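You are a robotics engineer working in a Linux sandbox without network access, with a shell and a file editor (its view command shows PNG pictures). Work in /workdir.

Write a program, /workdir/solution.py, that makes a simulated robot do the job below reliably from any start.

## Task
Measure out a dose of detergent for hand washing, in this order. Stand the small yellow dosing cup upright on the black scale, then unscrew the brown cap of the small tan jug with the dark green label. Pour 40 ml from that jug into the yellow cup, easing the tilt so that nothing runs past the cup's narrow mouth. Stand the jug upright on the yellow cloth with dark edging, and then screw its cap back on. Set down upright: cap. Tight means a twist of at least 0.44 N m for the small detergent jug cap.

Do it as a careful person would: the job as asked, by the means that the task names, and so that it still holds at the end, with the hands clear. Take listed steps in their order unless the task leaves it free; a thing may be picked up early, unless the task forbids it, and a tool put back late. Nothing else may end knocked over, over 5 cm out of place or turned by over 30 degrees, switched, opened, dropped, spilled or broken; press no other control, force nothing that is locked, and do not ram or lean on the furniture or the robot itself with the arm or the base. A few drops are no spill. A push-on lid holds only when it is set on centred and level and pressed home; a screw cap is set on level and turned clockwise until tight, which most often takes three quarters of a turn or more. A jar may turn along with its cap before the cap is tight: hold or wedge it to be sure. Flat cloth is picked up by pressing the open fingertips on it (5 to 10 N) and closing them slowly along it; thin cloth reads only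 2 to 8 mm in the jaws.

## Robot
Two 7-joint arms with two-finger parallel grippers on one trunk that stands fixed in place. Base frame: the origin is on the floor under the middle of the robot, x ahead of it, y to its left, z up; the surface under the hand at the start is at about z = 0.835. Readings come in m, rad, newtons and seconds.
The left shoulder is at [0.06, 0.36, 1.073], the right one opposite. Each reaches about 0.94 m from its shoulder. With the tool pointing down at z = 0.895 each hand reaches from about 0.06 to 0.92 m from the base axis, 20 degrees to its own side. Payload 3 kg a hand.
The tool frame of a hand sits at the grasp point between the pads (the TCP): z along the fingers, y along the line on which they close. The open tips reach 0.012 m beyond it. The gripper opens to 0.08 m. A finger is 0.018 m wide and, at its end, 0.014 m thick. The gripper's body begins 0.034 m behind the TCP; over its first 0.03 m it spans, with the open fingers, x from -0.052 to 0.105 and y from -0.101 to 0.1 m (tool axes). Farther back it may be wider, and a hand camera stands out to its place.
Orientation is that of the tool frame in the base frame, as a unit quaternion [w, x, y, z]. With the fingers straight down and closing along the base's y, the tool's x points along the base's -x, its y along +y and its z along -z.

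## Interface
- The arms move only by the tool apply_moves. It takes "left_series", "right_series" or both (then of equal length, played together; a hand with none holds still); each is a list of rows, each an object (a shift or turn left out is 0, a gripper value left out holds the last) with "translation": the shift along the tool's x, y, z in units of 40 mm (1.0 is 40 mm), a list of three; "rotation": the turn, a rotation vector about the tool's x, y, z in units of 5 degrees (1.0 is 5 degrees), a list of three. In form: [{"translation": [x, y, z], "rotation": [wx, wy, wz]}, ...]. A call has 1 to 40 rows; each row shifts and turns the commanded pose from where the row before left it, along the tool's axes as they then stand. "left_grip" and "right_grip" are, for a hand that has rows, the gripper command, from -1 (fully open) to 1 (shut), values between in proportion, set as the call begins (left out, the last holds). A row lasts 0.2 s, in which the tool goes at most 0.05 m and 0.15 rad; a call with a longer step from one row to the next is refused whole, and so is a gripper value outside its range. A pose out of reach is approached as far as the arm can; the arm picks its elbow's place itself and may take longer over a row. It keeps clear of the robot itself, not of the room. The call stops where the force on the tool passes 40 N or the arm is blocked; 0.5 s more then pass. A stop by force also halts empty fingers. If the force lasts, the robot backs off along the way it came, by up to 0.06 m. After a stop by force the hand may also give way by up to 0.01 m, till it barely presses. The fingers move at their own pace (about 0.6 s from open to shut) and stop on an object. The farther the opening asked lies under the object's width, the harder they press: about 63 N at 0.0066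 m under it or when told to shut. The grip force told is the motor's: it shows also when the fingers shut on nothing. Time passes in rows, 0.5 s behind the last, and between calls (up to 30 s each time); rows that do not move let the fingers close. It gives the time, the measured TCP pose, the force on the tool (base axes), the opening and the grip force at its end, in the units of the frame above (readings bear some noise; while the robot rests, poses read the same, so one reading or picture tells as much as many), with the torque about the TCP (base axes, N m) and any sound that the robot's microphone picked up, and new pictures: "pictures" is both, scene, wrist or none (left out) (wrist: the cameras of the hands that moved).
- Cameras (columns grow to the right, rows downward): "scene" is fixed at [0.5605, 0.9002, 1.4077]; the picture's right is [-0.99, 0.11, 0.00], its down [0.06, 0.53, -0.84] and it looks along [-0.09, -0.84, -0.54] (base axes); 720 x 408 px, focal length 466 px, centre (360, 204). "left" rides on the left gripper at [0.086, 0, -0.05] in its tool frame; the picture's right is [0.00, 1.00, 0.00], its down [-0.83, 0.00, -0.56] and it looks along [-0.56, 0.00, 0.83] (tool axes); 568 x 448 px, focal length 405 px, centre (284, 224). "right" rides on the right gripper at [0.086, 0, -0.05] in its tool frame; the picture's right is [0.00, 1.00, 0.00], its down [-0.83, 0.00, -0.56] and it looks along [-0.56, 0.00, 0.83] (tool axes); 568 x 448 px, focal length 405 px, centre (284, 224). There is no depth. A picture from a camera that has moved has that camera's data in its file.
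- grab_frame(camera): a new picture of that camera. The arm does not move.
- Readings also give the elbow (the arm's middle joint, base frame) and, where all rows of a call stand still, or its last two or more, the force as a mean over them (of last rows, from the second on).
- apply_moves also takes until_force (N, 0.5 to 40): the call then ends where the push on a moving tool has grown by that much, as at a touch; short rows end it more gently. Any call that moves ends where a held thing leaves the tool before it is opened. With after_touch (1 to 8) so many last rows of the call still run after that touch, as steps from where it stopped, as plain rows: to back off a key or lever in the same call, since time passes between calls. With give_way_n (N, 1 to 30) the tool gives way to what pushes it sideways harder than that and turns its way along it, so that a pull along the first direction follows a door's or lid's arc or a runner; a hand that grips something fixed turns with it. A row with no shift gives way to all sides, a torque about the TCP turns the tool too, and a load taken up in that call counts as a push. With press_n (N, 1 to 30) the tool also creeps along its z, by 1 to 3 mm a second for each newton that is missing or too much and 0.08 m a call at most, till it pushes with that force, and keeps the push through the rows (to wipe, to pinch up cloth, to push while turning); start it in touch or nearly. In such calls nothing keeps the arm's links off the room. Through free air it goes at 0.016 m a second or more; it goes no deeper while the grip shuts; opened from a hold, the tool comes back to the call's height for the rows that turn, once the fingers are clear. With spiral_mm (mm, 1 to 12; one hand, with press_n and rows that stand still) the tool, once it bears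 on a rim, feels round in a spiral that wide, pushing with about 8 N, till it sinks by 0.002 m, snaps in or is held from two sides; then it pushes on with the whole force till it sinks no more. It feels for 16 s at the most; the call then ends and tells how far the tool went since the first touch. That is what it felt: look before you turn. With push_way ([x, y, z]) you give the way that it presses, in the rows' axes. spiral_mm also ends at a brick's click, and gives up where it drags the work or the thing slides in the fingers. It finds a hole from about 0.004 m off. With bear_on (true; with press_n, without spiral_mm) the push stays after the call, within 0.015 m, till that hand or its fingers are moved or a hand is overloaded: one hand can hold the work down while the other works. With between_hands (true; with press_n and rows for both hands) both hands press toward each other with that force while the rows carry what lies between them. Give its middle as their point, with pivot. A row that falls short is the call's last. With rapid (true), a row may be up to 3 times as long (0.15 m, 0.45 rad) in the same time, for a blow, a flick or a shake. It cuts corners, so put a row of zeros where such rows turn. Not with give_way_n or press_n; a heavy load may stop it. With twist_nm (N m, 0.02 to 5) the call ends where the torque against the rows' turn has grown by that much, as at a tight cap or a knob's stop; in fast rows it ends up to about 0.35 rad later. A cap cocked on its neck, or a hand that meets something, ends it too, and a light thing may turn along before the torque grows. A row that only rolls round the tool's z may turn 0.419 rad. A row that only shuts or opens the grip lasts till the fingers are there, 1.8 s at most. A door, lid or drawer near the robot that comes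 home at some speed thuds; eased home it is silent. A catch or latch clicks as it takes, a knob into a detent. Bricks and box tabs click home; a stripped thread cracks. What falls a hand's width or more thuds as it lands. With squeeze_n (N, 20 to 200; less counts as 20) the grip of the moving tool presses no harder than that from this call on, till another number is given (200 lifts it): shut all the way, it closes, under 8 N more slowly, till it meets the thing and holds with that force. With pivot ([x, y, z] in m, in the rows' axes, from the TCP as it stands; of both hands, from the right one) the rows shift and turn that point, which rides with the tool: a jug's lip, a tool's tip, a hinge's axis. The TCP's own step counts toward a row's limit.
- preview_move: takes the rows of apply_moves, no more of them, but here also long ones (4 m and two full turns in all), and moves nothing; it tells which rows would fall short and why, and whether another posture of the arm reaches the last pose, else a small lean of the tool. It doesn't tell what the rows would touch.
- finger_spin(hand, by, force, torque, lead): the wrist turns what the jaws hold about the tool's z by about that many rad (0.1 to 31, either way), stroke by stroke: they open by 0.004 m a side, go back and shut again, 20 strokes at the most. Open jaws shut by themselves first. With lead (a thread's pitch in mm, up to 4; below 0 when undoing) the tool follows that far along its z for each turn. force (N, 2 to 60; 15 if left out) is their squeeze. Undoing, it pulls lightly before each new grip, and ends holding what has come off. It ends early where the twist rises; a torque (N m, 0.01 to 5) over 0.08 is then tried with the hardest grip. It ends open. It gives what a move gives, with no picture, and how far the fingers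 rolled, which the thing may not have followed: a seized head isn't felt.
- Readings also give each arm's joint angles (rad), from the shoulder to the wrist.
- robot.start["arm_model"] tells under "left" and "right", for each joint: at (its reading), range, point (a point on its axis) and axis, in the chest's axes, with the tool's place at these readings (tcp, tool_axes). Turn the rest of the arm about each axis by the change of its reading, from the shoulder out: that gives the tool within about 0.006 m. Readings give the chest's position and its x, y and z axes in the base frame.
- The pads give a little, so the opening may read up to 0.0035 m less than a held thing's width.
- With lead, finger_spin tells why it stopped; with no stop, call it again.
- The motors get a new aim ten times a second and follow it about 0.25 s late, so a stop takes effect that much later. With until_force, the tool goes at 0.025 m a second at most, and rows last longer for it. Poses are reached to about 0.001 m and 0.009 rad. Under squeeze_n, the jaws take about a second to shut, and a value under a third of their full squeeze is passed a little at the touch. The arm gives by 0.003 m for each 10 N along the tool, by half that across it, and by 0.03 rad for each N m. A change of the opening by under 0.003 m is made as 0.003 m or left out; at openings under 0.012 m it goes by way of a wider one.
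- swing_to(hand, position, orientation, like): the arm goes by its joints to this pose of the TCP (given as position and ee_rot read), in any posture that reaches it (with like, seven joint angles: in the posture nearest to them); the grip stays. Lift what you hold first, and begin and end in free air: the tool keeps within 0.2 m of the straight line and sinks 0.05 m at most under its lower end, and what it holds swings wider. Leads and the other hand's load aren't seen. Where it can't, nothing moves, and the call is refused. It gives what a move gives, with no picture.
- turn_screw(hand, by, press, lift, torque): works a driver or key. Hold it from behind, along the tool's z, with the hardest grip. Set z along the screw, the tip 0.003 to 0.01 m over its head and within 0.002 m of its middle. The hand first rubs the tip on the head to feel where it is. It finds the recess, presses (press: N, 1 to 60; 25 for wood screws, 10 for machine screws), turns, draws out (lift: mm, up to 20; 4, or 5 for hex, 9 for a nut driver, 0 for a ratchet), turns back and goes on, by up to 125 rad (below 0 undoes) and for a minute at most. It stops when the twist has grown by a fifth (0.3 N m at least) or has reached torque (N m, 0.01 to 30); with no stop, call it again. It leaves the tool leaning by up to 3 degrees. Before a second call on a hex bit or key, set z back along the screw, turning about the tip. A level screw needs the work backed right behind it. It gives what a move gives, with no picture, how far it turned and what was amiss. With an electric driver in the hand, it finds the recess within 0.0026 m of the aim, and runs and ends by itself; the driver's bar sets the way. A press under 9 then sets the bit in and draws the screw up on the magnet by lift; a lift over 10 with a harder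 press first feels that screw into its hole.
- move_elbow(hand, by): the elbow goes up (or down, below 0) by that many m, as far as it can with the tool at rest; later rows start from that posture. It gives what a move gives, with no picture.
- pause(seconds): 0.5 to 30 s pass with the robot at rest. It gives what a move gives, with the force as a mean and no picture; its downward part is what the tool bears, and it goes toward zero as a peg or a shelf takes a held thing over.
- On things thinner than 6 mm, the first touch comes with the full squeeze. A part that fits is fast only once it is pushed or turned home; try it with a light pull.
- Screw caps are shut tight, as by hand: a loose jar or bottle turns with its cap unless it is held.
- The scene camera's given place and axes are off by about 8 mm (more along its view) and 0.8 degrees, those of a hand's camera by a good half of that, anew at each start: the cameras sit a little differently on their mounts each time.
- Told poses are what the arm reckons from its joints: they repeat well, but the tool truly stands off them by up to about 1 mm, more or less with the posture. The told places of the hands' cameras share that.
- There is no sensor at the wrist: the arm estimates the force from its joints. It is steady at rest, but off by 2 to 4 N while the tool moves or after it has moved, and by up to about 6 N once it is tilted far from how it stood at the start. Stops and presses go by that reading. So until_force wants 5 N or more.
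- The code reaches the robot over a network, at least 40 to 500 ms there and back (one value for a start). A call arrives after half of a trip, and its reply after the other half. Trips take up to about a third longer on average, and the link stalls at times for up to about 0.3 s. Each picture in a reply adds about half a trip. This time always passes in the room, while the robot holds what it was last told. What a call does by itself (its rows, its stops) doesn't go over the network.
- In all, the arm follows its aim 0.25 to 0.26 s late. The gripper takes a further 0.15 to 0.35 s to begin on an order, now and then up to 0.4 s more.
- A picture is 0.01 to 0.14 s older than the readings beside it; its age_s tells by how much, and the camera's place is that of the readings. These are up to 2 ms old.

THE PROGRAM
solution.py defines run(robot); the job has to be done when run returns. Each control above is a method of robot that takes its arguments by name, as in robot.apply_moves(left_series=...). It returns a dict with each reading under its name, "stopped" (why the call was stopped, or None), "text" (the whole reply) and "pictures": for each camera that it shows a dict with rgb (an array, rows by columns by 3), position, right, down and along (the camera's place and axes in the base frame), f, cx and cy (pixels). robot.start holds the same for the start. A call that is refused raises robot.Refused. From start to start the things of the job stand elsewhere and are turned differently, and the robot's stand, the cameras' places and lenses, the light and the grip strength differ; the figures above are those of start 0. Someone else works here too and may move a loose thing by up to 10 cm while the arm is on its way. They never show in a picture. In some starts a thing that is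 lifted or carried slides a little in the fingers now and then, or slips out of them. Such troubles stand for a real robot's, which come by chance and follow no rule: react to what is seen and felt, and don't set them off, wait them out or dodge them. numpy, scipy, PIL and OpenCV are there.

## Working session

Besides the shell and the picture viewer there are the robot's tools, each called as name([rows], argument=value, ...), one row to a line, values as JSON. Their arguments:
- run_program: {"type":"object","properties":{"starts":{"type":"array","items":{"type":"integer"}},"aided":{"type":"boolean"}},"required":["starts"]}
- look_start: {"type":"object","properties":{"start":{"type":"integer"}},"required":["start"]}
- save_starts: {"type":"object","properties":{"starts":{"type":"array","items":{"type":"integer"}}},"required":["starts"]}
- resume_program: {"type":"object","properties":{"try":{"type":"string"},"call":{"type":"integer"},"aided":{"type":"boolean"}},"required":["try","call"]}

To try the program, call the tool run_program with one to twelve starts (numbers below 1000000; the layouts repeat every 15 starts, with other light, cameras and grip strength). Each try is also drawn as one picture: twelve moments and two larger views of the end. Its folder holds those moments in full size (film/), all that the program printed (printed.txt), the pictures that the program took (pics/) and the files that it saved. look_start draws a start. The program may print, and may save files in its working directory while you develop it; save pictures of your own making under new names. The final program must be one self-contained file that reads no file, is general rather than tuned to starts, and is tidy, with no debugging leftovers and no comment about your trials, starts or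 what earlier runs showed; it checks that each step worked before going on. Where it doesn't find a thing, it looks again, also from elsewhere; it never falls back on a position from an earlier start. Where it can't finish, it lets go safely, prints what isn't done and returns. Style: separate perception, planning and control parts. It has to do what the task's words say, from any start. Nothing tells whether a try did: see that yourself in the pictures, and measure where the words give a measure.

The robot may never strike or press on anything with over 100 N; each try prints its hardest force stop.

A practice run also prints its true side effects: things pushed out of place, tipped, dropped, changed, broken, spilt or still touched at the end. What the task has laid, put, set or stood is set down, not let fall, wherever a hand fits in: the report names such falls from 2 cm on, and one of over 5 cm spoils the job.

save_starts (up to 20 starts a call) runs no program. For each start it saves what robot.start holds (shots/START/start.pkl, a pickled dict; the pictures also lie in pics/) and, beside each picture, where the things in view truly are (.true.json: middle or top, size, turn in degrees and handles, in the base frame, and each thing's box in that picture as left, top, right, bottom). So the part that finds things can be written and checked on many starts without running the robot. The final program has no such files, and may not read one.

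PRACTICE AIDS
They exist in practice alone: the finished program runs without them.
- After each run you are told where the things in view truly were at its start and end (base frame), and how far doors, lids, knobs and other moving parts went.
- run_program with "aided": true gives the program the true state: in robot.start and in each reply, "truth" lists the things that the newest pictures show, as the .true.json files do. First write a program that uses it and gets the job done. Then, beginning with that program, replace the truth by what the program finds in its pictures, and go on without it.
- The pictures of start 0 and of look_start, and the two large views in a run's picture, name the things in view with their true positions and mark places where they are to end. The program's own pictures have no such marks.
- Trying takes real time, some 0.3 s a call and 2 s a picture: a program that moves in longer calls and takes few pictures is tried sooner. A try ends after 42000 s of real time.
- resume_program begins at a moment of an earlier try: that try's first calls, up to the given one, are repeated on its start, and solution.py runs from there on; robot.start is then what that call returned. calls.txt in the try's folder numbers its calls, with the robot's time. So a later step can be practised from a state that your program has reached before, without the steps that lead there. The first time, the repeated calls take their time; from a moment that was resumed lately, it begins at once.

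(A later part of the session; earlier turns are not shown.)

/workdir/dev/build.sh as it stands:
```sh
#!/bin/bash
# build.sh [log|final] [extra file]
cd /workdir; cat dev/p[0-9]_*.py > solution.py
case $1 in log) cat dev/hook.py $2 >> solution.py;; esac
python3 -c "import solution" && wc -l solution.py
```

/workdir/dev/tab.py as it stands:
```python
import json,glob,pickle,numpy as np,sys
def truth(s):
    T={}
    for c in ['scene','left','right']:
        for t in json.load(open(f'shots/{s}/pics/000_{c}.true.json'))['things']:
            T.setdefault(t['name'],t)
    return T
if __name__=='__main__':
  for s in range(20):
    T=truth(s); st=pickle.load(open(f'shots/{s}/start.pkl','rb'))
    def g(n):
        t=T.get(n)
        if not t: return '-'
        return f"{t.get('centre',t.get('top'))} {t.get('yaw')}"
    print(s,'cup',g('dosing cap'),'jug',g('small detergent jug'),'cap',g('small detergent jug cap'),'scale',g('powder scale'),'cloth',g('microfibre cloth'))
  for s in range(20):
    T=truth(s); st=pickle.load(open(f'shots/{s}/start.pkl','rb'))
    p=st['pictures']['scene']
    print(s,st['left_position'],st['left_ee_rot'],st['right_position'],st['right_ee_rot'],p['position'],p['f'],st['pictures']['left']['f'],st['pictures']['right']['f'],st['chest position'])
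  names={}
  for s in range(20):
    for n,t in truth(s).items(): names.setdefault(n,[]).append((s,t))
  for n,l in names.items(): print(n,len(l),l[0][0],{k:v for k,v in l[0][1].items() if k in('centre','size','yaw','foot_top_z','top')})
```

```bash
cd /workdir/dev; sed -n 290,560p p7*.py
```

```text
            if not dosing.is_plausible(weight):
                break
            dosing.note(weight)
            if dosing.wants_stream and not self.aim_holds(view):
                break
        self.tilt_to(dosing.rest_tilt)

    def pour_dose(self):
        """Pour by stream and by dips, and weigh after each."""
        weight, view = self.weigh()
        dosing = self.dosing = self.dosing or Dosing(DOSE_ML * GRAMS_PER_ML, weight)
        dosing.note(weight, at_rest=True)
        for _ in range(MOST_POURS):
            if dosing.is_over:
                return
            if not self.aim_holds(view):
                dosing.fall_back()
            if dosing.wants_stream:
                self.pour_stream()
                weight, view = self.weigh()
                dosing.note(weight, at_rest=True)
            else:
                self.tilt_to(*dosing.next_dip())
                weight, view = self.weigh()
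                dosing.note_dip(weight)
        raise Trouble("the pour doesn't get on")

    # ------------------------------------------------------------------------ handling the cap on the neck

    def grip_cap_on_neck(self):
        crown = Pose(self.cap.pose(CAP_GRIP.z * UP), self.jug.pose.R)
        self.right.shut_on("cap", approach_along(on_axis(crown, 0, 5))[1], SHUT_JUG_GRIP)

    def take_cap_off(self):
        """Unscrew the cap, unless it only sits on the neck, and lift it clear with a light pull."""
        right, cap = self.right, self.cap
        self.grip_cap_on_neck()
        if not (self.cap_is_loose or any("come off" in right.spin(-9, torque=1.5, lead_mm=-THREAD_MM) for _ in range(3))):
            self.cap_is_loose = True
            raise Trouble("the cap won't turn any farther")
        self.cap_is_loose = True
        cap.pose = right.pose @ Pose(CAP_GRIP.z * UP, tool_axes(0))
        right.note_hold(cap, CAP_GRIP)
        right.play([{}], right_grip=1, squeeze_n=CAP_GRIP.squeeze)
        if not right.ease_to(backed_off(right.pose, 0.014), force=12):
            self.cap_is_loose = False
            right.withdraw()
            raise Trouble("the cap still hangs on the neck")
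        self.note_cap(False)

    def line_up(self, arm):
        """See the jug and the cap above it in one picture, so that the camera errs alike for both."""
        view = arm.look()
        if not self.recognise([view], self.jug):
            raise Trouble("the jug isn't seen under the cap")
        view.covered.clear()
        self.cap.pose = confirm([view], CAP_LOOK, self.cap.pose, STANDS_ROUND) or self.cap.pose

    def set_cap_on_neck(self, arm):
        def cap_at(height):
            return on_axis(self.jug.pose, height, azimuth, self.cap.in_holder)

        azimuth = tool_angles(arm.pose)[0]
        arm.carry(cap_at(NECK_TOP + 0.012), self.room_for(arm, self.cap))
        self.line_up(arm)
        arm.move(cap_at(NECK_TOP + 0.008), within=0.002)
        arm.lower(cap_at(CAP_SEAT + 0.004))
        if not self.cap_sits_within(0.007):
            arm.play([{}] * 3, press_n=8, spiral_mm=6, push_way=(-self.cap.in_holder.R[:, 2]).tolist())
        if not self.cap_sits_within(0.009):
            raise Trouble("the cap doesn't go onto the neck")
        self.cap_is_loose = True
        self.note_cap(True)
        arm.withdraw()

    def tighten_cap(self):
        self.grip_cap_on_neck()
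        self.cap_is_loose = False
        self.right.play([{}] * 3, press_n=8)
        if not any("rose to the torque" in self.right.spin(12, CAP_TWIST, THREAD_MM) for _ in range(3)):
            raise Trouble("the cap doesn't get tight")
        self.right.withdraw()

    def see_cap_on_neck(self):
        self.look_at_neck(self.right)
        if not self.cap_is_on:
            raise Trouble("the cap isn't seen on the neck")

    # ------------------------------------------------------------------------ the steps

    def survey(self):
        views = []
        for arm in (self.right, self.left):
            self.make_way_for(arm)
            own = [arm.look_from(camera_at(*spot)) for spot in OVERVIEW[arm.side]]
            arm.camera.calibrate(own)
            views += own
        for thing in (self.scale, self.jug, self.cup):
            thing.pose = find(views, thing, *WORKSPACE)
            thing.located = thing.pose is not None
            if not thing.located:
                self.seek(self.left, thing)
        self.left.origin = self.right.origin = beside_scale(self.scale.pose, 0, 0).p
        self.cloth = find_cloth(views, *WORKSPACE)
        if self.cloth is None:
            self.seek_cloth()

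    def cup_onto_scale(self):
        self.stand(self.left, self.cup)

    def unscrew(self):
        """The cap is set down behind the jug, which then stands between it and the counter's edge."""
        if not self.right.held:
            self.hold_jug(opening_place(self.scale.pose, self.cloth))
            self.look_at_neck(self.right)
            if self.cap_is_on:
                self.take_cap_off()
            elif not self.cap_is_loose:
                self.note_cap(True)
                raise Trouble("the cap isn't seen on the jug")
        if self.right.held:
            self.set_down(self.right, self.places_for(self.cap)[0])

    def stand_cap(self):
        self.lift_jug_aside()
        self.stand(self.right, self.cap)
        self.lift_jug_aside()

    def pour(self):
        for thing in (self.scale, self.cup):
            self.locate(self.right, thing)
        self.cup_onto_scale()
        self.lift_jug_aside()
        self.left.raise_elbow()
        self.tilt_to(Dosing.FIRST_TILT)
        self.take_up_watch()
        self.pour_dose()
        self.tilt_to(0)
        self.dosing.note(self.weigh()[0], at_rest=True)
        if self.dosing.poured < (DOSE_ML - DOSE_SLACK_ML) * GRAMS_PER_ML:
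            raise Trouble(f"only {self.dosing.poured} g have come out")

    def jug_onto_cloth(self):
        """While the jug hangs aside, it is made sure where the cloth lies and that the cap is out of the way."""
        self.lift_jug_aside()
        views = self.seek_cloth()
        if not self.cap_is_on:
            self.recognise(views, self.cap)
            self.stand_cap()
        place = resting_place(self.cloth)
        self.carry_jug(place, 0.018)
        self.left.lower(place @ self.jug.in_holder.inv(), force=7)
        self.left.withdraw()
        self.look_at_neck(self.left)
        if not self.jug_stands_at(place):
            raise Trouble("the jug didn't stand upright on the cloth")

    def cap_onto_jug(self):
        """Have the cap on the neck, and the jug on the cloth. To right a cap that has fallen, the jug is lifted away again."""
        left, cap = self.left, self.cap
        self.locate(left, self.jug)
        if not cap.located:
            self.look_at_neck(self.right if left.held else left)
        if not (self.cap_is_on or cap.holder):
            self.locate(left, cap)
        if not (self.jug_stands_at(resting_place(self.cloth)) and (self.cap_is_on or cap.holder or self.is_in_place(cap))):
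            self.jug_onto_cloth()
        if not self.cap_is_on:
            if not cap.holder:
                self.fetch(left, cap)
            self.set_cap_on_neck(cap.holder)

    def screw_cap_on(self):
        self.cap_onto_jug()
        self.hold_jug()
        self.see_cap_on_neck()
        if not self.jug_stands_at(resting_place(self.cloth)):
            raise Trouble("the jug has left its place on the cloth")
        if self.cap_sits_within(0.008):
            self.tighten_cap()
            self.see_cap_on_neck()
            if self.cap_sits_within(0.004):
                return
        self.take_cap_off()
        raise Trouble("the cap sat askew")

    def check_result(self):
        """See with free hands that jug and cup stand as they should, and put them right if they don't."""
        self.release_jug()
        self.locate(self.left, self.jug)
        self.bring_jug_to(resting_place(self.cloth))
        self.cup.located = False
        self.cup_onto_scale()

    # ------------------------------------------------------------------------ troubles

    def recover(self):
        """Bring the hands to a state from which any step can begin."""
        if self.left.grip is FLANK_GRIP and self.tilt:
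            self.tilt_to(0)
        self.tilt = 0
        if self.left.held is self.jug and self.left.grip is not FLANK_GRIP:
            self.left.put_down()
            self.jug.located = False
        if not self.right.held:
            self.right.withdraw()
        if not self.left.held:
            self.make_way_for(self.left)
            self.left.withdraw()

    def attempt(self, step):
        """Do a step, with new tries after troubles; gives whether it is done."""
        for count in range(ATTEMPTS):
            try:
                if count:
                    self.recover()
                step()
                return True
            except Trouble as trouble:
                print(f"Trouble: {trouble}")
        return False

    def let_go(self):
        """Set down whatever is still held, and take the hands away."""
        with suppress(Trouble):
            self.recover()
        for arm in (self.left, self.right):
            with suppress(Trouble):
                self.make_ready(arm)
            with suppress(Trouble):
                arm.put_down()
                arm.park()


def run(robot):
    job = Job(robot)
    to_do = {
        "find the things": job.survey,
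        "stand the cup on the scale": job.cup_onto_scale,
        "unscrew the cap": job.unscrew,
        "set the cap down upright": job.stand_cap,
        f"pour {DOSE_ML} ml": job.pour,
        "stand the jug on the cloth": job.jug_onto_cloth,
        "screw the cap back on": job.screw_cap_on,
        "check the result": job.check_result,
    }
    for name, step in list(to_do.items()):
        if not job.attempt(step):
            break
        del to_do[name]
    job.let_go()
    if job.dosing:
        poured = job.dosing.poured / GRAMS_PER_ML
        print(f"The scale shows {job.dosing.poured} g more than with the empty cup: {poured:.1f} ml.")
        if poured > DOSE_ML + DOSE_SLACK_ML:
            to_do[f"keep the dose to {DOSE_ML} ml"] = None
    print("Not done: " + "; ".join(to_do) + "." if to_do else "The job is done.")
```

```bash
cd /workdir; dev/build.sh log; ls
```

```text
1905 solution.py
dev
pics
runs
shots
solution.py
start0
view
```

run_program(starts=[45,46,47], aided=true)

```text
start 45: the program ran to its end; ended at 445 s after 287 calls; force stops 0; side effects: none; picture: runs/036_start45/film.png
truly, at the start (base frame, m): dosing cap middle [0.57, 0.273, 0.864], turned -93.0 degrees; powder scale pan top [0.548, 0.4, 0.853], turned -90.0 degrees; small detergent jug middle [0.655, 0.091, 0.923], turned 173.0 degrees; microfibre cloth middle [0.551, -0.02, 0.844], its own corners [[0.499, -0.071, 0.838], [0.665, -0.044, 0.841], [0.605, 0.051, 0.839], [0.441, 0.03, 0.838]], 45% lying open; spray can cap middle [0.522, -0.192, 0.968], turned 70.0 degrees; face mist nozzle middle [0.522, -0.192, 0.964], slid to -0.0 (shut 0.0, open 0.004); detergent jug cap middle [0.477, -0.362, 1.076], turned -97.0 degrees; powder scale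 tare button middle [0.444, 0.345, 0.854], slid to -0.0 (shut 0.0, open 0.002); powder scale middle [0.53, 0.4, 0.844], turned -90.0 degrees; small detergent jug cap middle [0.673, 0.089, 1.019], turned 173.0 degrees; hand wash bottle pump middle [0.79, 0.435, 0.996], slid to -0.0 (shut 0.0, open 0.013); spray can middle [0.522, -0.192, 0.895], turned 70.0 degrees; wax tin middle [0.72, 0.36, 0.848], turned -90.0 degrees; sponge middle [0.69, 0.2, 0.851]; wax tin middle [0.732, 0.295, 0.848], turned -90.0 degrees; wax tin middle [0.744, 0.23, 0.848], turned -90.0 degrees
truly, at the end (base frame, m): dosing cap middle [0.547, 0.401, 0.882], turned -92.0 degrees; powder scale pan top [0.548, 0.4, 0.853], turned -90.0 degrees; small detergent jug middle [0.541, -0.033, 0.935], turned -68.0 degrees; microfibre cloth middle [0.551, -0.02, 0.843], its own corners [[0.5, -0.071, 0.838], [0.665, -0.043, 0.841], [0.605, 0.049, 0.839], [0.441, 0.029, 0.838]], 45% lying open; detergent jug cap middle [0.477, -0.362, 1.076], turned -97.0 degrees; spray can cap middle [0.522, -0.192, 0.968], turned 70.0 degrees; face mist nozzle middle [0.522, -0.192, 0.964], slid to -0.0 (shut 0.0, open 0.004); big detergent jug middle [0.473, -0.391, 0.952], turned -97.0 degrees; spray can middle [0.522, -0.192, 0.895], turned 70.0 degrees; electric toothbrush head middle [0.772, 0.69, 1.053], turned to -40.0 degrees (shut -40.0, open 40.0); small detergent jug cap middle [0.534, -0.014, 1.031], turned -11.0 degrees; powder scale middle [0.53, 0.4, 0.844], turned -90.0 degrees; powder scale tare button middle [0.444, 0.345, 0.854], slid to -0.0 (shut 0.0, open 0.002); hand wash bottle pump middle [0.79, 0.435, 0.996], slid to -0.0 (shut 0.0, open 0.013)
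truly, parts that move: face mist nozzle slides from 0 (shut) to 4 (open) mm: -0 at the start, -0 to -0 on the way, -0 at the end; powder scale tare button slides from 0 (shut) to 2 (open) mm: -0 at the start, -0 to -0 on the way, -0 at the end; hand wash bottle pump slides from 0 (shut) to 13 (open) mm: -0 at the start, -0 to -0 on the way, -0 at the end; electric toothbrush head turns from -40 (shut) to 40 (open) degrees: -40 at the start, -40 to -40 on the way, -40 at the end; spray bottle trigger turns from 0 (shut) to 20 (open) degrees: -0 at the start, -0 to -0 on the way, -0 at the end; wax warmer dial turns from 0 (shut) to 120 (open) degrees: 0 at the start, 0 to 0 on the way, 0 at the end; wax warmer lid turns from 0 (shut) to 105 (open) degrees: -0 at the start, -0 to -0 on the way, -0 at the end; electric toothbrush power button slides from 0 (shut) to 2 (open) mm: -0 at the start, -0 to -0 on the way, -0 at the end
  none: confirm CAP_LOOK v 93 ['jug_onto_cloth', 'look_at_neck'] ([0.615, 0.1, 0.856], 0)
The scale shows 43 g more than with the empty cup: 41.0 ml.
The job is done.
steps [(20, 27), (37, 61), (78, 164), (86, 185), (218, 279), (237, 321), (271, 415), (286, 441)]

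start 46: the program ran to its end; ended at 494 s after 285 calls; force stops 0; side effects: none; picture: runs/036_start46/film.png
truly, at the start (base frame, m): dosing cap middle [0.494, 0.303, 0.864], turned 105.0 degrees; powder scale pan top [0.498, 0.45, 0.853], turned -90.0 degrees; small detergent jug middle [0.448, 0.195, 0.923], turned -164.0 degrees; microfibre cloth middle [0.501, 0.03, 0.844], its own corners [[0.449, -0.021, 0.838], [0.615, 0.006, 0.841], [0.555, 0.101, 0.839], [0.391, 0.08, 0.838]], 45% lying open; spray can cap middle [0.472, -0.142, 0.968], turned 70.0 degrees; face mist nozzle middle [0.472, -0.142, 0.964], slid to -0.0 (shut 0.0, open 0.004); small detergent jug cap middle [0.466, 0.2, 1.019], turned -164.0 degrees; detergent jug cap middle [0.427, -0.312, 1.076], turned -97.0 degrees; spray can middle [0.472, -0.142, 0.895], turned 70.0 degrees; spray bottle trigger middle [0.783, 0.136, 1.06], turned to -0.0 degrees (shut 0.0, open 20.0); powder scale tare button middle [0.394, 0.395, 0.854], slid to -0.0 (shut 0.0, open 0.002); powder scale middle [0.48, 0.45, 0.844], turned -90.0 degrees; spray bottle middle [0.77, 0.17, 0.97], turned 110.0 degrees; soap bar middle [0.75, 0.075, 0.848], turned -10.0 degrees
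truly, at the end (base frame, m): dosing cap middle [0.497, 0.449, 0.882], turned 164.0 degrees; powder scale pan top [0.498, 0.45, 0.853], turned -90.0 degrees; small detergent jug middle [0.488, 0.02, 0.935], turned -69.0 degrees; microfibre cloth middle [0.501, 0.03, 0.843], its own corners [[0.45, -0.021, 0.838], [0.615, 0.007, 0.841], [0.555, 0.099, 0.839], [0.392, 0.08, 0.838]], 45% lying open; detergent jug cap middle [0.427, -0.312, 1.076], turned -97.0 degrees; big detergent jug middle [0.423, -0.341, 0.952], turned -97.0 degrees; spray can cap middle [0.472, -0.142, 0.968], turned 70.0 degrees; face mist nozzle middle [0.472, -0.142, 0.964], slid to -0.0 (shut 0.0, open 0.004); powder scale middle [0.48, 0.45, 0.844], turned -90.0 degrees; hand wash bottle pump middle [0.74, 0.485, 0.996], slid to -0.0 (shut 0.0, open 0.013); powder scale tare button middle [0.394, 0.395, 0.854], slid to -0.0 (shut 0.0, open 0.002); spray can middle [0.472, -0.142, 0.895], turned 70.0 degrees; penlight battery middle [0.66, 0.62, 0.842], turned 4.0 degrees; penlight battery middle [0.668, 0.587, 0.842], turned 9.0 degrees; penlight battery middle [0.668, 0.653, 0.842], turned -1.0 degrees; penlight battery middle [0.66, 0.684, 0.842], turned -6.0 degrees
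truly, parts that move: face mist nozzle slides from 0 (shut) to 4 (open) mm: -0 at the start, -0 to -0 on the way, -0 at the end; spray bottle trigger turns from 0 (shut) to 20 (open) degrees: -0 at the start, -0 to -0 on the way, -0 at the end; powder scale tare button slides from 0 (shut) to 2 (open) mm: -0 at the start, -0 to -0 on the way, -0 at the end; hand wash bottle pump slides from 0 (shut) to 13 (open) mm: -0 at the start, -0 to -0 on the way, -0 at the end; wax warmer dial turns from 0 (shut) to 120 (open) degrees: 0 at the start, 0 to 0 on the way, 0 at the end; make-up drawer slides from 0 (shut) to 608 (open) mm: 0 at the start, 0 to 0 on the way, 0 at the end; electric toothbrush power button slides from 0 (shut) to 2 (open) mm: -0 at the start, -0 to -0 on the way, -0 at the end
  none: confirm CAP_LOOK v 91 ['jug_onto_cloth', 'look_at_neck'] ([0.561, 0.15, 0.856], 0)
  off: confirm CAP_LOOK v 94 [-3.6, -0.5, 0.6] 0.0 lean 1.7 1 ['line_up', 'look']
Trouble: the cap doesn't go onto the neck
Trouble: the cap doesn't go onto the neck
The scale shows 42 g more than with the empty cup: 40.0 ml.
The job is done.
steps [(20, 30), (37, 67), (67, 141), (75, 163), (207, 278), (224, 317), (269, 461), (284, 490)]

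start 47: the program ran to its end; ended at 452 s after 301 calls; force stops 0; side effects: none; picture: runs/036_start47/film.png
truly, at the start (base frame, m): dosing cap middle [0.422, 0.302, 0.864], turned -6.0 degrees; powder scale pan top [0.498, 0.5, 0.853], turned -90.0 degrees; small detergent jug middle [0.492, 0.195, 0.923], turned 9.0 degrees; microfibre cloth middle [0.501, 0.08, 0.844], its own corners [[0.449, 0.029, 0.838], [0.615, 0.056, 0.841], [0.555, 0.151, 0.839], [0.391, 0.13, 0.838]], 45% lying open; small detergent jug cap middle [0.474, 0.192, 1.019], turned 9.0 degrees; spray can cap middle [0.472, -0.092, 0.968], turned 70.0 degrees; face mist nozzle middle [0.472, -0.092, 0.964], slid to -0.0 (shut 0.0, open 0.004); powder scale tare button middle [0.394, 0.445, 0.854], slid to -0.0 (shut 0.0, open 0.002); spray bottle trigger middle [0.783, 0.185, 1.06], turned to -0.0 degrees (shut 0.0, open 20.0); detergent jug cap middle [0.427, -0.262, 1.076], turned -97.0 degrees; spray can middle [0.472, -0.092, 0.895], turned 70.0 degrees; powder scale middle [0.48, 0.5, 0.844], turned -90.0 degrees; spray bottle middle [0.77, 0.22, 0.97], turned 110.0 degrees; soap bar middle [0.75, 0.125, 0.848], turned -10.0 degrees
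truly, at the end (base frame, m): dosing cap middle [0.498, 0.501, 0.882], turned -6.0 degrees; small detergent jug middle [0.49, 0.068, 0.935], turned -69.0 degrees; microfibre cloth middle [0.501, 0.08, 0.843], its own corners [[0.45, 0.028, 0.838], [0.615, 0.058, 0.841], [0.554, 0.15, 0.839], [0.39, 0.127, 0.838]], 45% lying open; detergent jug cap middle [0.427, -0.262, 1.076], turned -97.0 degrees; big detergent jug middle [0.423, -0.291, 0.952], turned -97.0 degrees; spray can cap middle [0.472, -0.092, 0.968], turned 70.0 degrees; powder scale middle [0.48, 0.5, 0.844], turned -90.0 degrees; powder scale tare button middle [0.394, 0.445, 0.854], slid to -0.0 (shut 0.0, open 0.002); face mist nozzle middle [0.472, -0.092, 0.964], slid to -0.0 (shut 0.0, open 0.004); hand wash bottle pump middle [0.74, 0.535, 0.996], slid to -0.0 (shut 0.0, open 0.013); spray can middle [0.472, -0.092, 0.895], turned 70.0 degrees; penlight battery middle [0.668, 0.637, 0.842], turned 9.0 degrees; penlight battery middle [0.66, 0.67, 0.842], turned 4.0 degrees; wax tin middle [0.67, 0.46, 0.848], turned -90.0 degrees
truly, parts that move: face mist nozzle slides from 0 (shut) to 4 (open) mm: -0 at the start, -0 to -0 on the way, -0 at the end; powder scale tare button slides from 0 (shut) to 2 (open) mm: -0 at the start, -0 to -0 on the way, -0 at the end; spray bottle trigger turns from 0 (shut) to 20 (open) degrees: -0 at the start, -0 to -0 on the way, -0 at the end; wax warmer dial turns from 0 (shut) to 120 (open) degrees: 0 at the start, 0 to 0 on the way, 0 at the end; hand wash bottle pump slides from 0 (shut) to 13 (open) mm: -0 at the start, -0 to -0 on the way, -0 at the end; wax warmer lid turns from 0 (shut) to 105 (open) degrees: -0 at the start, -0 to -0 on the way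, -0 at the end; electric toothbrush power button slides from 0 (shut) to 2 (open) mm: -0 at the start, -0 to -0 on the way, -0 at the end
  none: confirm CAP_LOOK v 99 ['jug_onto_cloth', 'look_at_neck'] ([0.565, 0.201, 0.856], 0)
Trouble: the cap doesn't go onto the neck
The scale shows 44 g more than with the empty cup: 41.9 ml.
The job is done.
steps [(20, 26), (37, 61), (67, 145), (75, 166), (223, 264), (242, 302), (281, 417), (300, 448)]
```

```bash
cd /workdir/dev; cat lg.py v1.py ds.py; python3 lg.py 036_start46 224 270
```

```text
# lg.py run_dir [from] [to] : calls of a try
import pickle,sys,numpy as np
L=pickle.load(open(f'/workdir/runs/{sys.argv[1]}/log.pkl','rb')); a=int(sys.argv[2]) if len(sys.argv)>2 else 0; b=int(sys.argv[3]) if len(sys.argv)>3 else 9999
for n,name,args,r in L['calls']:
    if not a<=n<=b: continue
    h='left' if 'left_series' in args or args.get('hand')=='left' or args.get('camera')=='left' else 'right'
    if name=='grab_frame': print(n,'pic',h,[i for i,v in enumerate(L['views']) if v['call']==n]); continue
    if name=='preview_move': print(n,name,{k:v for k,v in r.items() if 'short' in k}); continue
    print(n,name[:5],{k.replace('left_','L').replace('right_','R').replace('series',''):v for k,v in args.items()},'t',r.get('t'),r.get(h+'_position'),'F',r.get(h+'_contact_force'),'gap',r.get(h+'_finger_gap'),str(r.get('stopped') or '')[:70],r.get('heard',''))
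# v1.py RUN ids... : pictures with the events' fitted outlines
exec(open('/workdir/dev/ds.py').read())
L,view=load(sys.argv[1]); ims=[]
for i in map(int,sys.argv[2:]):
    v=view(i); items=[]
    for e in L['events']:
        if i in e[2] and e[4] is not None:
            if e[0]=='cloth': items.append(([np.c_[e[4][1][:,0],np.full(len(e[4][1]),CLOTH_Z)]],Pose(),(255,0,255)))
            else: items.append((sum(globals()[e[1]].values(),[]),Pose(*e[4]),(0,255,255)))
    im=draw(v,items,z=1,crop=False).copy(); cv2.putText(im,str(i),(5,20),0,0.7,(255,0,0),2); ims.append(im)
    print(i,v.side,L['views'][i]['step'][-3:],{k[-6:]:(t['centre'],t.get('tilt')) for k,t in v.truth.items() if 'jug' in k})
sheet(ims,W=1720)
import sys,glob,pickle,json,time,os
sys.path.insert(0,'/workdir/dev')
for f in sorted(glob.glob('/workdir/dev/p[0-9]_*.py')): exec(compile(open(f).read(),f,'exec'))
from tab import truth as _truth
def pic(f):
    c=json.load(open(f[:-4]+'.json')); c['rgb']=cv2.imread(f)[...,::-1].copy(); return c
def survey(s,run='011'):
    out={}
    for h in('left','right'):
        cam=Camera(); vs=[View(pic(f),cam,0.08) for f in sorted(glob.glob(f'/workdir/runs/{run}_start{s}/pics/*_{h}.png'))]
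        cf=f'/tmp/cal_{run}_{s}_{h}.pkl'
        if os.path.exists(cf): p,R,cam.white=pickle.load(open(cf,'rb')); cam.mount=Pose(p,R)
        else: cam.calibrate(vs); pickle.dump((cam.mount.p,cam.mount.R,cam.white),open(cf,'wb'))
        out[h]=vs
    return out
def poses(T):
    o={}
    if 'dosing cap' in T: o['cup']=standing(T['dosing cap']['centre'],T['dosing cap']['foot_top_z'][0])
    if 'small detergent jug' in T:
        j=T['small detergent jug']; o['jug']=standing(np.array(j['centre'])-0.018*heading(j['yaw']),j['foot_top_z'][0],j['yaw'])
    if 'small detergent jug cap' in T: c=T['small detergent jug cap']; o['cap']=standing(c['centre'],c['foot_top_z'][0])
    if 'powder scale' in T: o['scale']=standing(T['powder scale']['centre'],COUNTER_Z,T['powder scale']['yaw']+90)@Pose([-0.085,0,0])
    if 'microfibre cloth' in T: o['cloth']=standing(T['microfibre cloth']['centre'],COUNTER_Z)
    return o
def start_poses(s):
    os.chdir('/workdir'); return poses(_truth(s%15))
def draw(v,items,z=2,crop=True,pad=15):
    im=cv2.resize(v.rgb,None,fx=z,fy=z,interpolation=cv2.INTER_CUBIC); allp=[]
    for shape,pose,col in items:
        o=[(q+0.5)*z-0.5 for q in v.outlines(shape,pose)]; allp+=o
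        m=paint(o,im.shape[:2]); im[(m-cv2.erode(m,np.ones((3,3))))>0]=col
    if crop:
        P=np.vstack(allp); lo=np.maximum(P.min(0)-pad*z,0).astype(int); hi=np.maximum(P.max(0)+pad*z,lo+5).astype(int); im=im[lo[1]:hi[1],lo[0]:hi[0]]
    return im
def sheet(ims,out='/workdir/view/a.png',W=1900):
    rows=[];cur=[];w=0
    for i in ims:
        if i.size==0: continue
        if i.ndim==2: i=np.dstack([i]*3)
        if w+i.shape[1]>W and cur: rows.append(cur);cur=[];w=0
        cur.append(i[:,:W]);w+=i.shape[1]+2
    rows.append(cur); M=np.zeros((sum(max(i.shape[0] for i in r)+2 for r in rows),W,3),np.uint8);y=0
    for r in rows:
        x=0
        for i in r: M[y:y+i.shape[0],x:x+i.shape[1]]=i;x+=i.shape[1]+2
        y+=max(i.shape[0] for i in r)+2
    cv2.imwrite(out,M[...,::-1])

def err(a,b,yaw=False):
    if a is None: return '   none   '
    d=(a.p-b.p)*1e3
    return '(%.1f %.1f%s)'%(d[0],d[1],' %.1fd'%wrap(a.yaw-b.yaw) if yaw else '')

def load(r):
    L=pickle.load(open(f'/workdir/runs/{r}/log.pkl','rb')); fs=sorted(f for f in glob.glob(f'/workdir/runs/{r}/pics/*.png') if '/000_' not in f)
    cams={}
    for h,(p,R,w) in L.get('cams',{}).items(): c=Camera(); c.mount=Pose(p,R); c.white=w; cams[h]=c
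    def view(i):
        d=L['views'][i]; v=View(pic(fs[i]),cams[d['side']],d['gap']); v.covered=list(d['covered']); v.truth=d['truth']; v.readings=d['readings']; v.side=d['side']; return v
    return L,view
def tool(readings,h): return Pose(readings[h+'_position'],Rotation.from_quat(np.roll(readings[h+'_ee_rot'],-1)).as_matrix())
224 pic left [91]
225 apply {'L': 11} t 321.0 [0.561, 0.1512, 0.9778] F [0.5, 0.3, -0.4] gap 0.0799  
226 pic left [92]
227 apply {'L': 4} t 323.0 [0.5582, 0.149, 0.9068] F [1.0, -0.3, -0.1] gap 0.0799  
228 pic left [93]
229 apply {'L': 1} t 324.2 [0.5591, 0.1496, 0.9028] F [1.2, 0.0, -0.9] gap 0.0799  
230 apply {'L': 9, 'until_force': 8} t 326.8 [0.5594, 0.1491, 0.8671] F [0.1, -1.3, -0.2] gap 0.0799  
231 apply {'L': 1, 'Lgrip': 1, 'squeeze_n': 20} t 331.4 [0.5594, 0.1492, 0.8672] F [0.1, -1.2, -0.1] gap 0.0296  
232 apply {'L': 20} t 336.2 [0.4788, 0.0367, 1.0668] F [0.7, -1.1, -1.2] gap 0.0296  
233 pic left [94]
234 apply {'L': 1} t 337.6 [0.4816, 0.0365, 1.0642] F [-0.6, -1.6, -2.4] gap 0.0296  
235 apply {'L': 11, 'until_force': 6} t 339.2 [0.481, 0.0371, 1.0543] F [-0.1, -0.2, 1.6] gap 0.0296 stopped in row 5 (left hand): the force on the tool changed by as much 
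236 apply {'L': 9, 'until_force': 6} t 340.6 [0.4807, 0.0367, 1.0534] F [0.0, 0.3, 4.2] gap 0.0296 stopped in row 3 (left hand): the force on the tool changed by as much 
237 apply {'L': 3, 'press_n': 8, 'spiral_mm': 6, 'push_way': [0.003698832237253383, 0.00251456577729989, 0.9999899977494937]} t 357.7 [0.4826, 0.0325, 1.053] F [1.1, 1.1, 6.7] gap 0.0296  
238 apply {'L': 6} t 359.7 [0.4805, 0.0364, 1.0645] F [0.4, -1.6, -0.7] gap 0.0296  
239 pic left [95]
240 apply {'L': 1} t 361.0 [0.482, 0.0383, 1.0638] F [1.4, -1.8, -0.3] gap 0.0296  
241 apply {'L': 11, 'until_force': 6} t 362.8 [0.4823, 0.0388, 1.0538] F [2.3, -0.5, 1.1] gap 0.0296 stopped in row 5 (left hand): the force on the tool changed by as much 
242 apply {'L': 9, 'until_force': 6} t 364.1 [0.4824, 0.0385, 1.0533] F [1.3, -1.3, 2.9] gap 0.0296 stopped in row 3 (left hand): the force on the tool changed by as much 
243 apply {'L': 3, 'press_n': 8, 'spiral_mm': 6, 'push_way': [0.003698832237253383, 0.002514565777299888, 0.9999899977494936]} t 381.2 [0.4779, 0.0408, 1.0519] F [0.4, -1.0, 7.4] gap 0.0296  
244 apply {'L': 6} t 383.2 [0.4819, 0.039, 1.065] F [2.4, -0.3, 0.8] gap 0.0296  
245 pic left [96]
246 apply {'L': 1} t 384.6 [0.4795, 0.0386, 1.0629] F [1.3, -0.2, 0.0] gap 0.0296  
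247 apply {'L': 11, 'until_force': 6} t 386.9 [0.4799, 0.0368, 1.0435] F [0.1, -1.6, 2.2] gap 0.0296 stopped in row 8 (left hand): the force on the tool changed by as much 
248 apply {'L': 1, 'Lgrip': -1} t 388.6 [0.4795, 0.0376, 1.0428] F [0.5, -2.4, -1.4] gap 0.0801  
249 apply {'L': 5} t 390.3 [0.479, 0.039, 1.1122] F [0.2, -1.5, -2.0] gap 0.0801  
250 apply {'L': 14} t 393.9 [0.4438, 0.1404, 1.1191] F [0.4, 1.0, 0.2] gap 0.0801  
251 pic left [97]
252 apply {'L': 10} t 397.0 [0.4599, 0.0877, 0.9632] F [1.2, 2.8, 0.1] gap 0.0801  
253 apply {'L': 11, 'until_force': 8} t 400.0 [0.4752, 0.0519, 0.9496] F [1.9, 2.3, 0.6] gap 0.0801  
254 apply {'L': 1, 'Lgrip': 1, 'squeeze_n': 200} t 401.8 [0.4749, 0.0518, 0.9499] F [1.9, 1.8, 0.6] gap 0.061  
255 apply {'R': 11} t 404.9 [0.4783, 0.0376, 1.1517] F [1.3, -0.1, 1.6] gap 0.0796  
256 pic right [98]
257 apply {'R': 10} t 407.9 [0.4792, 0.037, 1.1222] F [1.6, -0.1, 2.6] gap 0.0796  
258 pic right [99]
259 apply {'R': 3} t 409.8 [0.4789, 0.0402, 1.0821] F [1.3, 0.4, 1.8] gap 0.0796  
260 apply {'R': 9, 'until_force': 8} t 412.3 [0.4795, 0.0395, 1.0462] F [2.2, -0.2, 2.0] gap 0.0796  
261 apply {'R': 1, 'Rgrip': 1, 'squeeze_n': 200} t 414.2 [0.4795, 0.0394, 1.0461] F [2.2, -0.1, 2.1] gap 0.0291  
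262 apply {'R': 3, 'press_n': 8} t 415.6 [0.4794, 0.0396, 1.0456] F [1.6, -0.5, 7.4] gap 0.0291  
263 finge {'hand': 'right', 'by': 12, 'force': 60, 'torque': 0.6, 'lead': 3} t 452.8 [0.4799, 0.0395, 1.0438] F [1.8, -0.9, 1.3] gap 0.0447 the twist at the wrist rose to the torque asked for 
264 apply {'R': 1, 'Rgrip': -1} t 454.3 [0.4798, 0.0395, 1.0438] F [1.7, -0.9, 1.5] gap 0.0797  
265 apply {'R': 5} t 456.0 [0.4795, 0.041, 1.1139] F [1.6, -1.4, -0.3] gap 0.0797  
266 apply {'R': 7} t 458.2 [0.4787, 0.0411, 1.1538] F [1.7, 0.3, 0.2] gap 0.0797  
267 pic right [100]
268 apply {'R': 10} t 461.2 [0.4795, 0.0399, 1.1245] F [1.2, 0.6, 1.8] gap 0.0797  
269 pic right [101]
270 apply {'R': 11} t 465.0 [0.4212, -0.3404, 1.2392] F [1.8, 0.2, 0.7] gap 0.0797  
```

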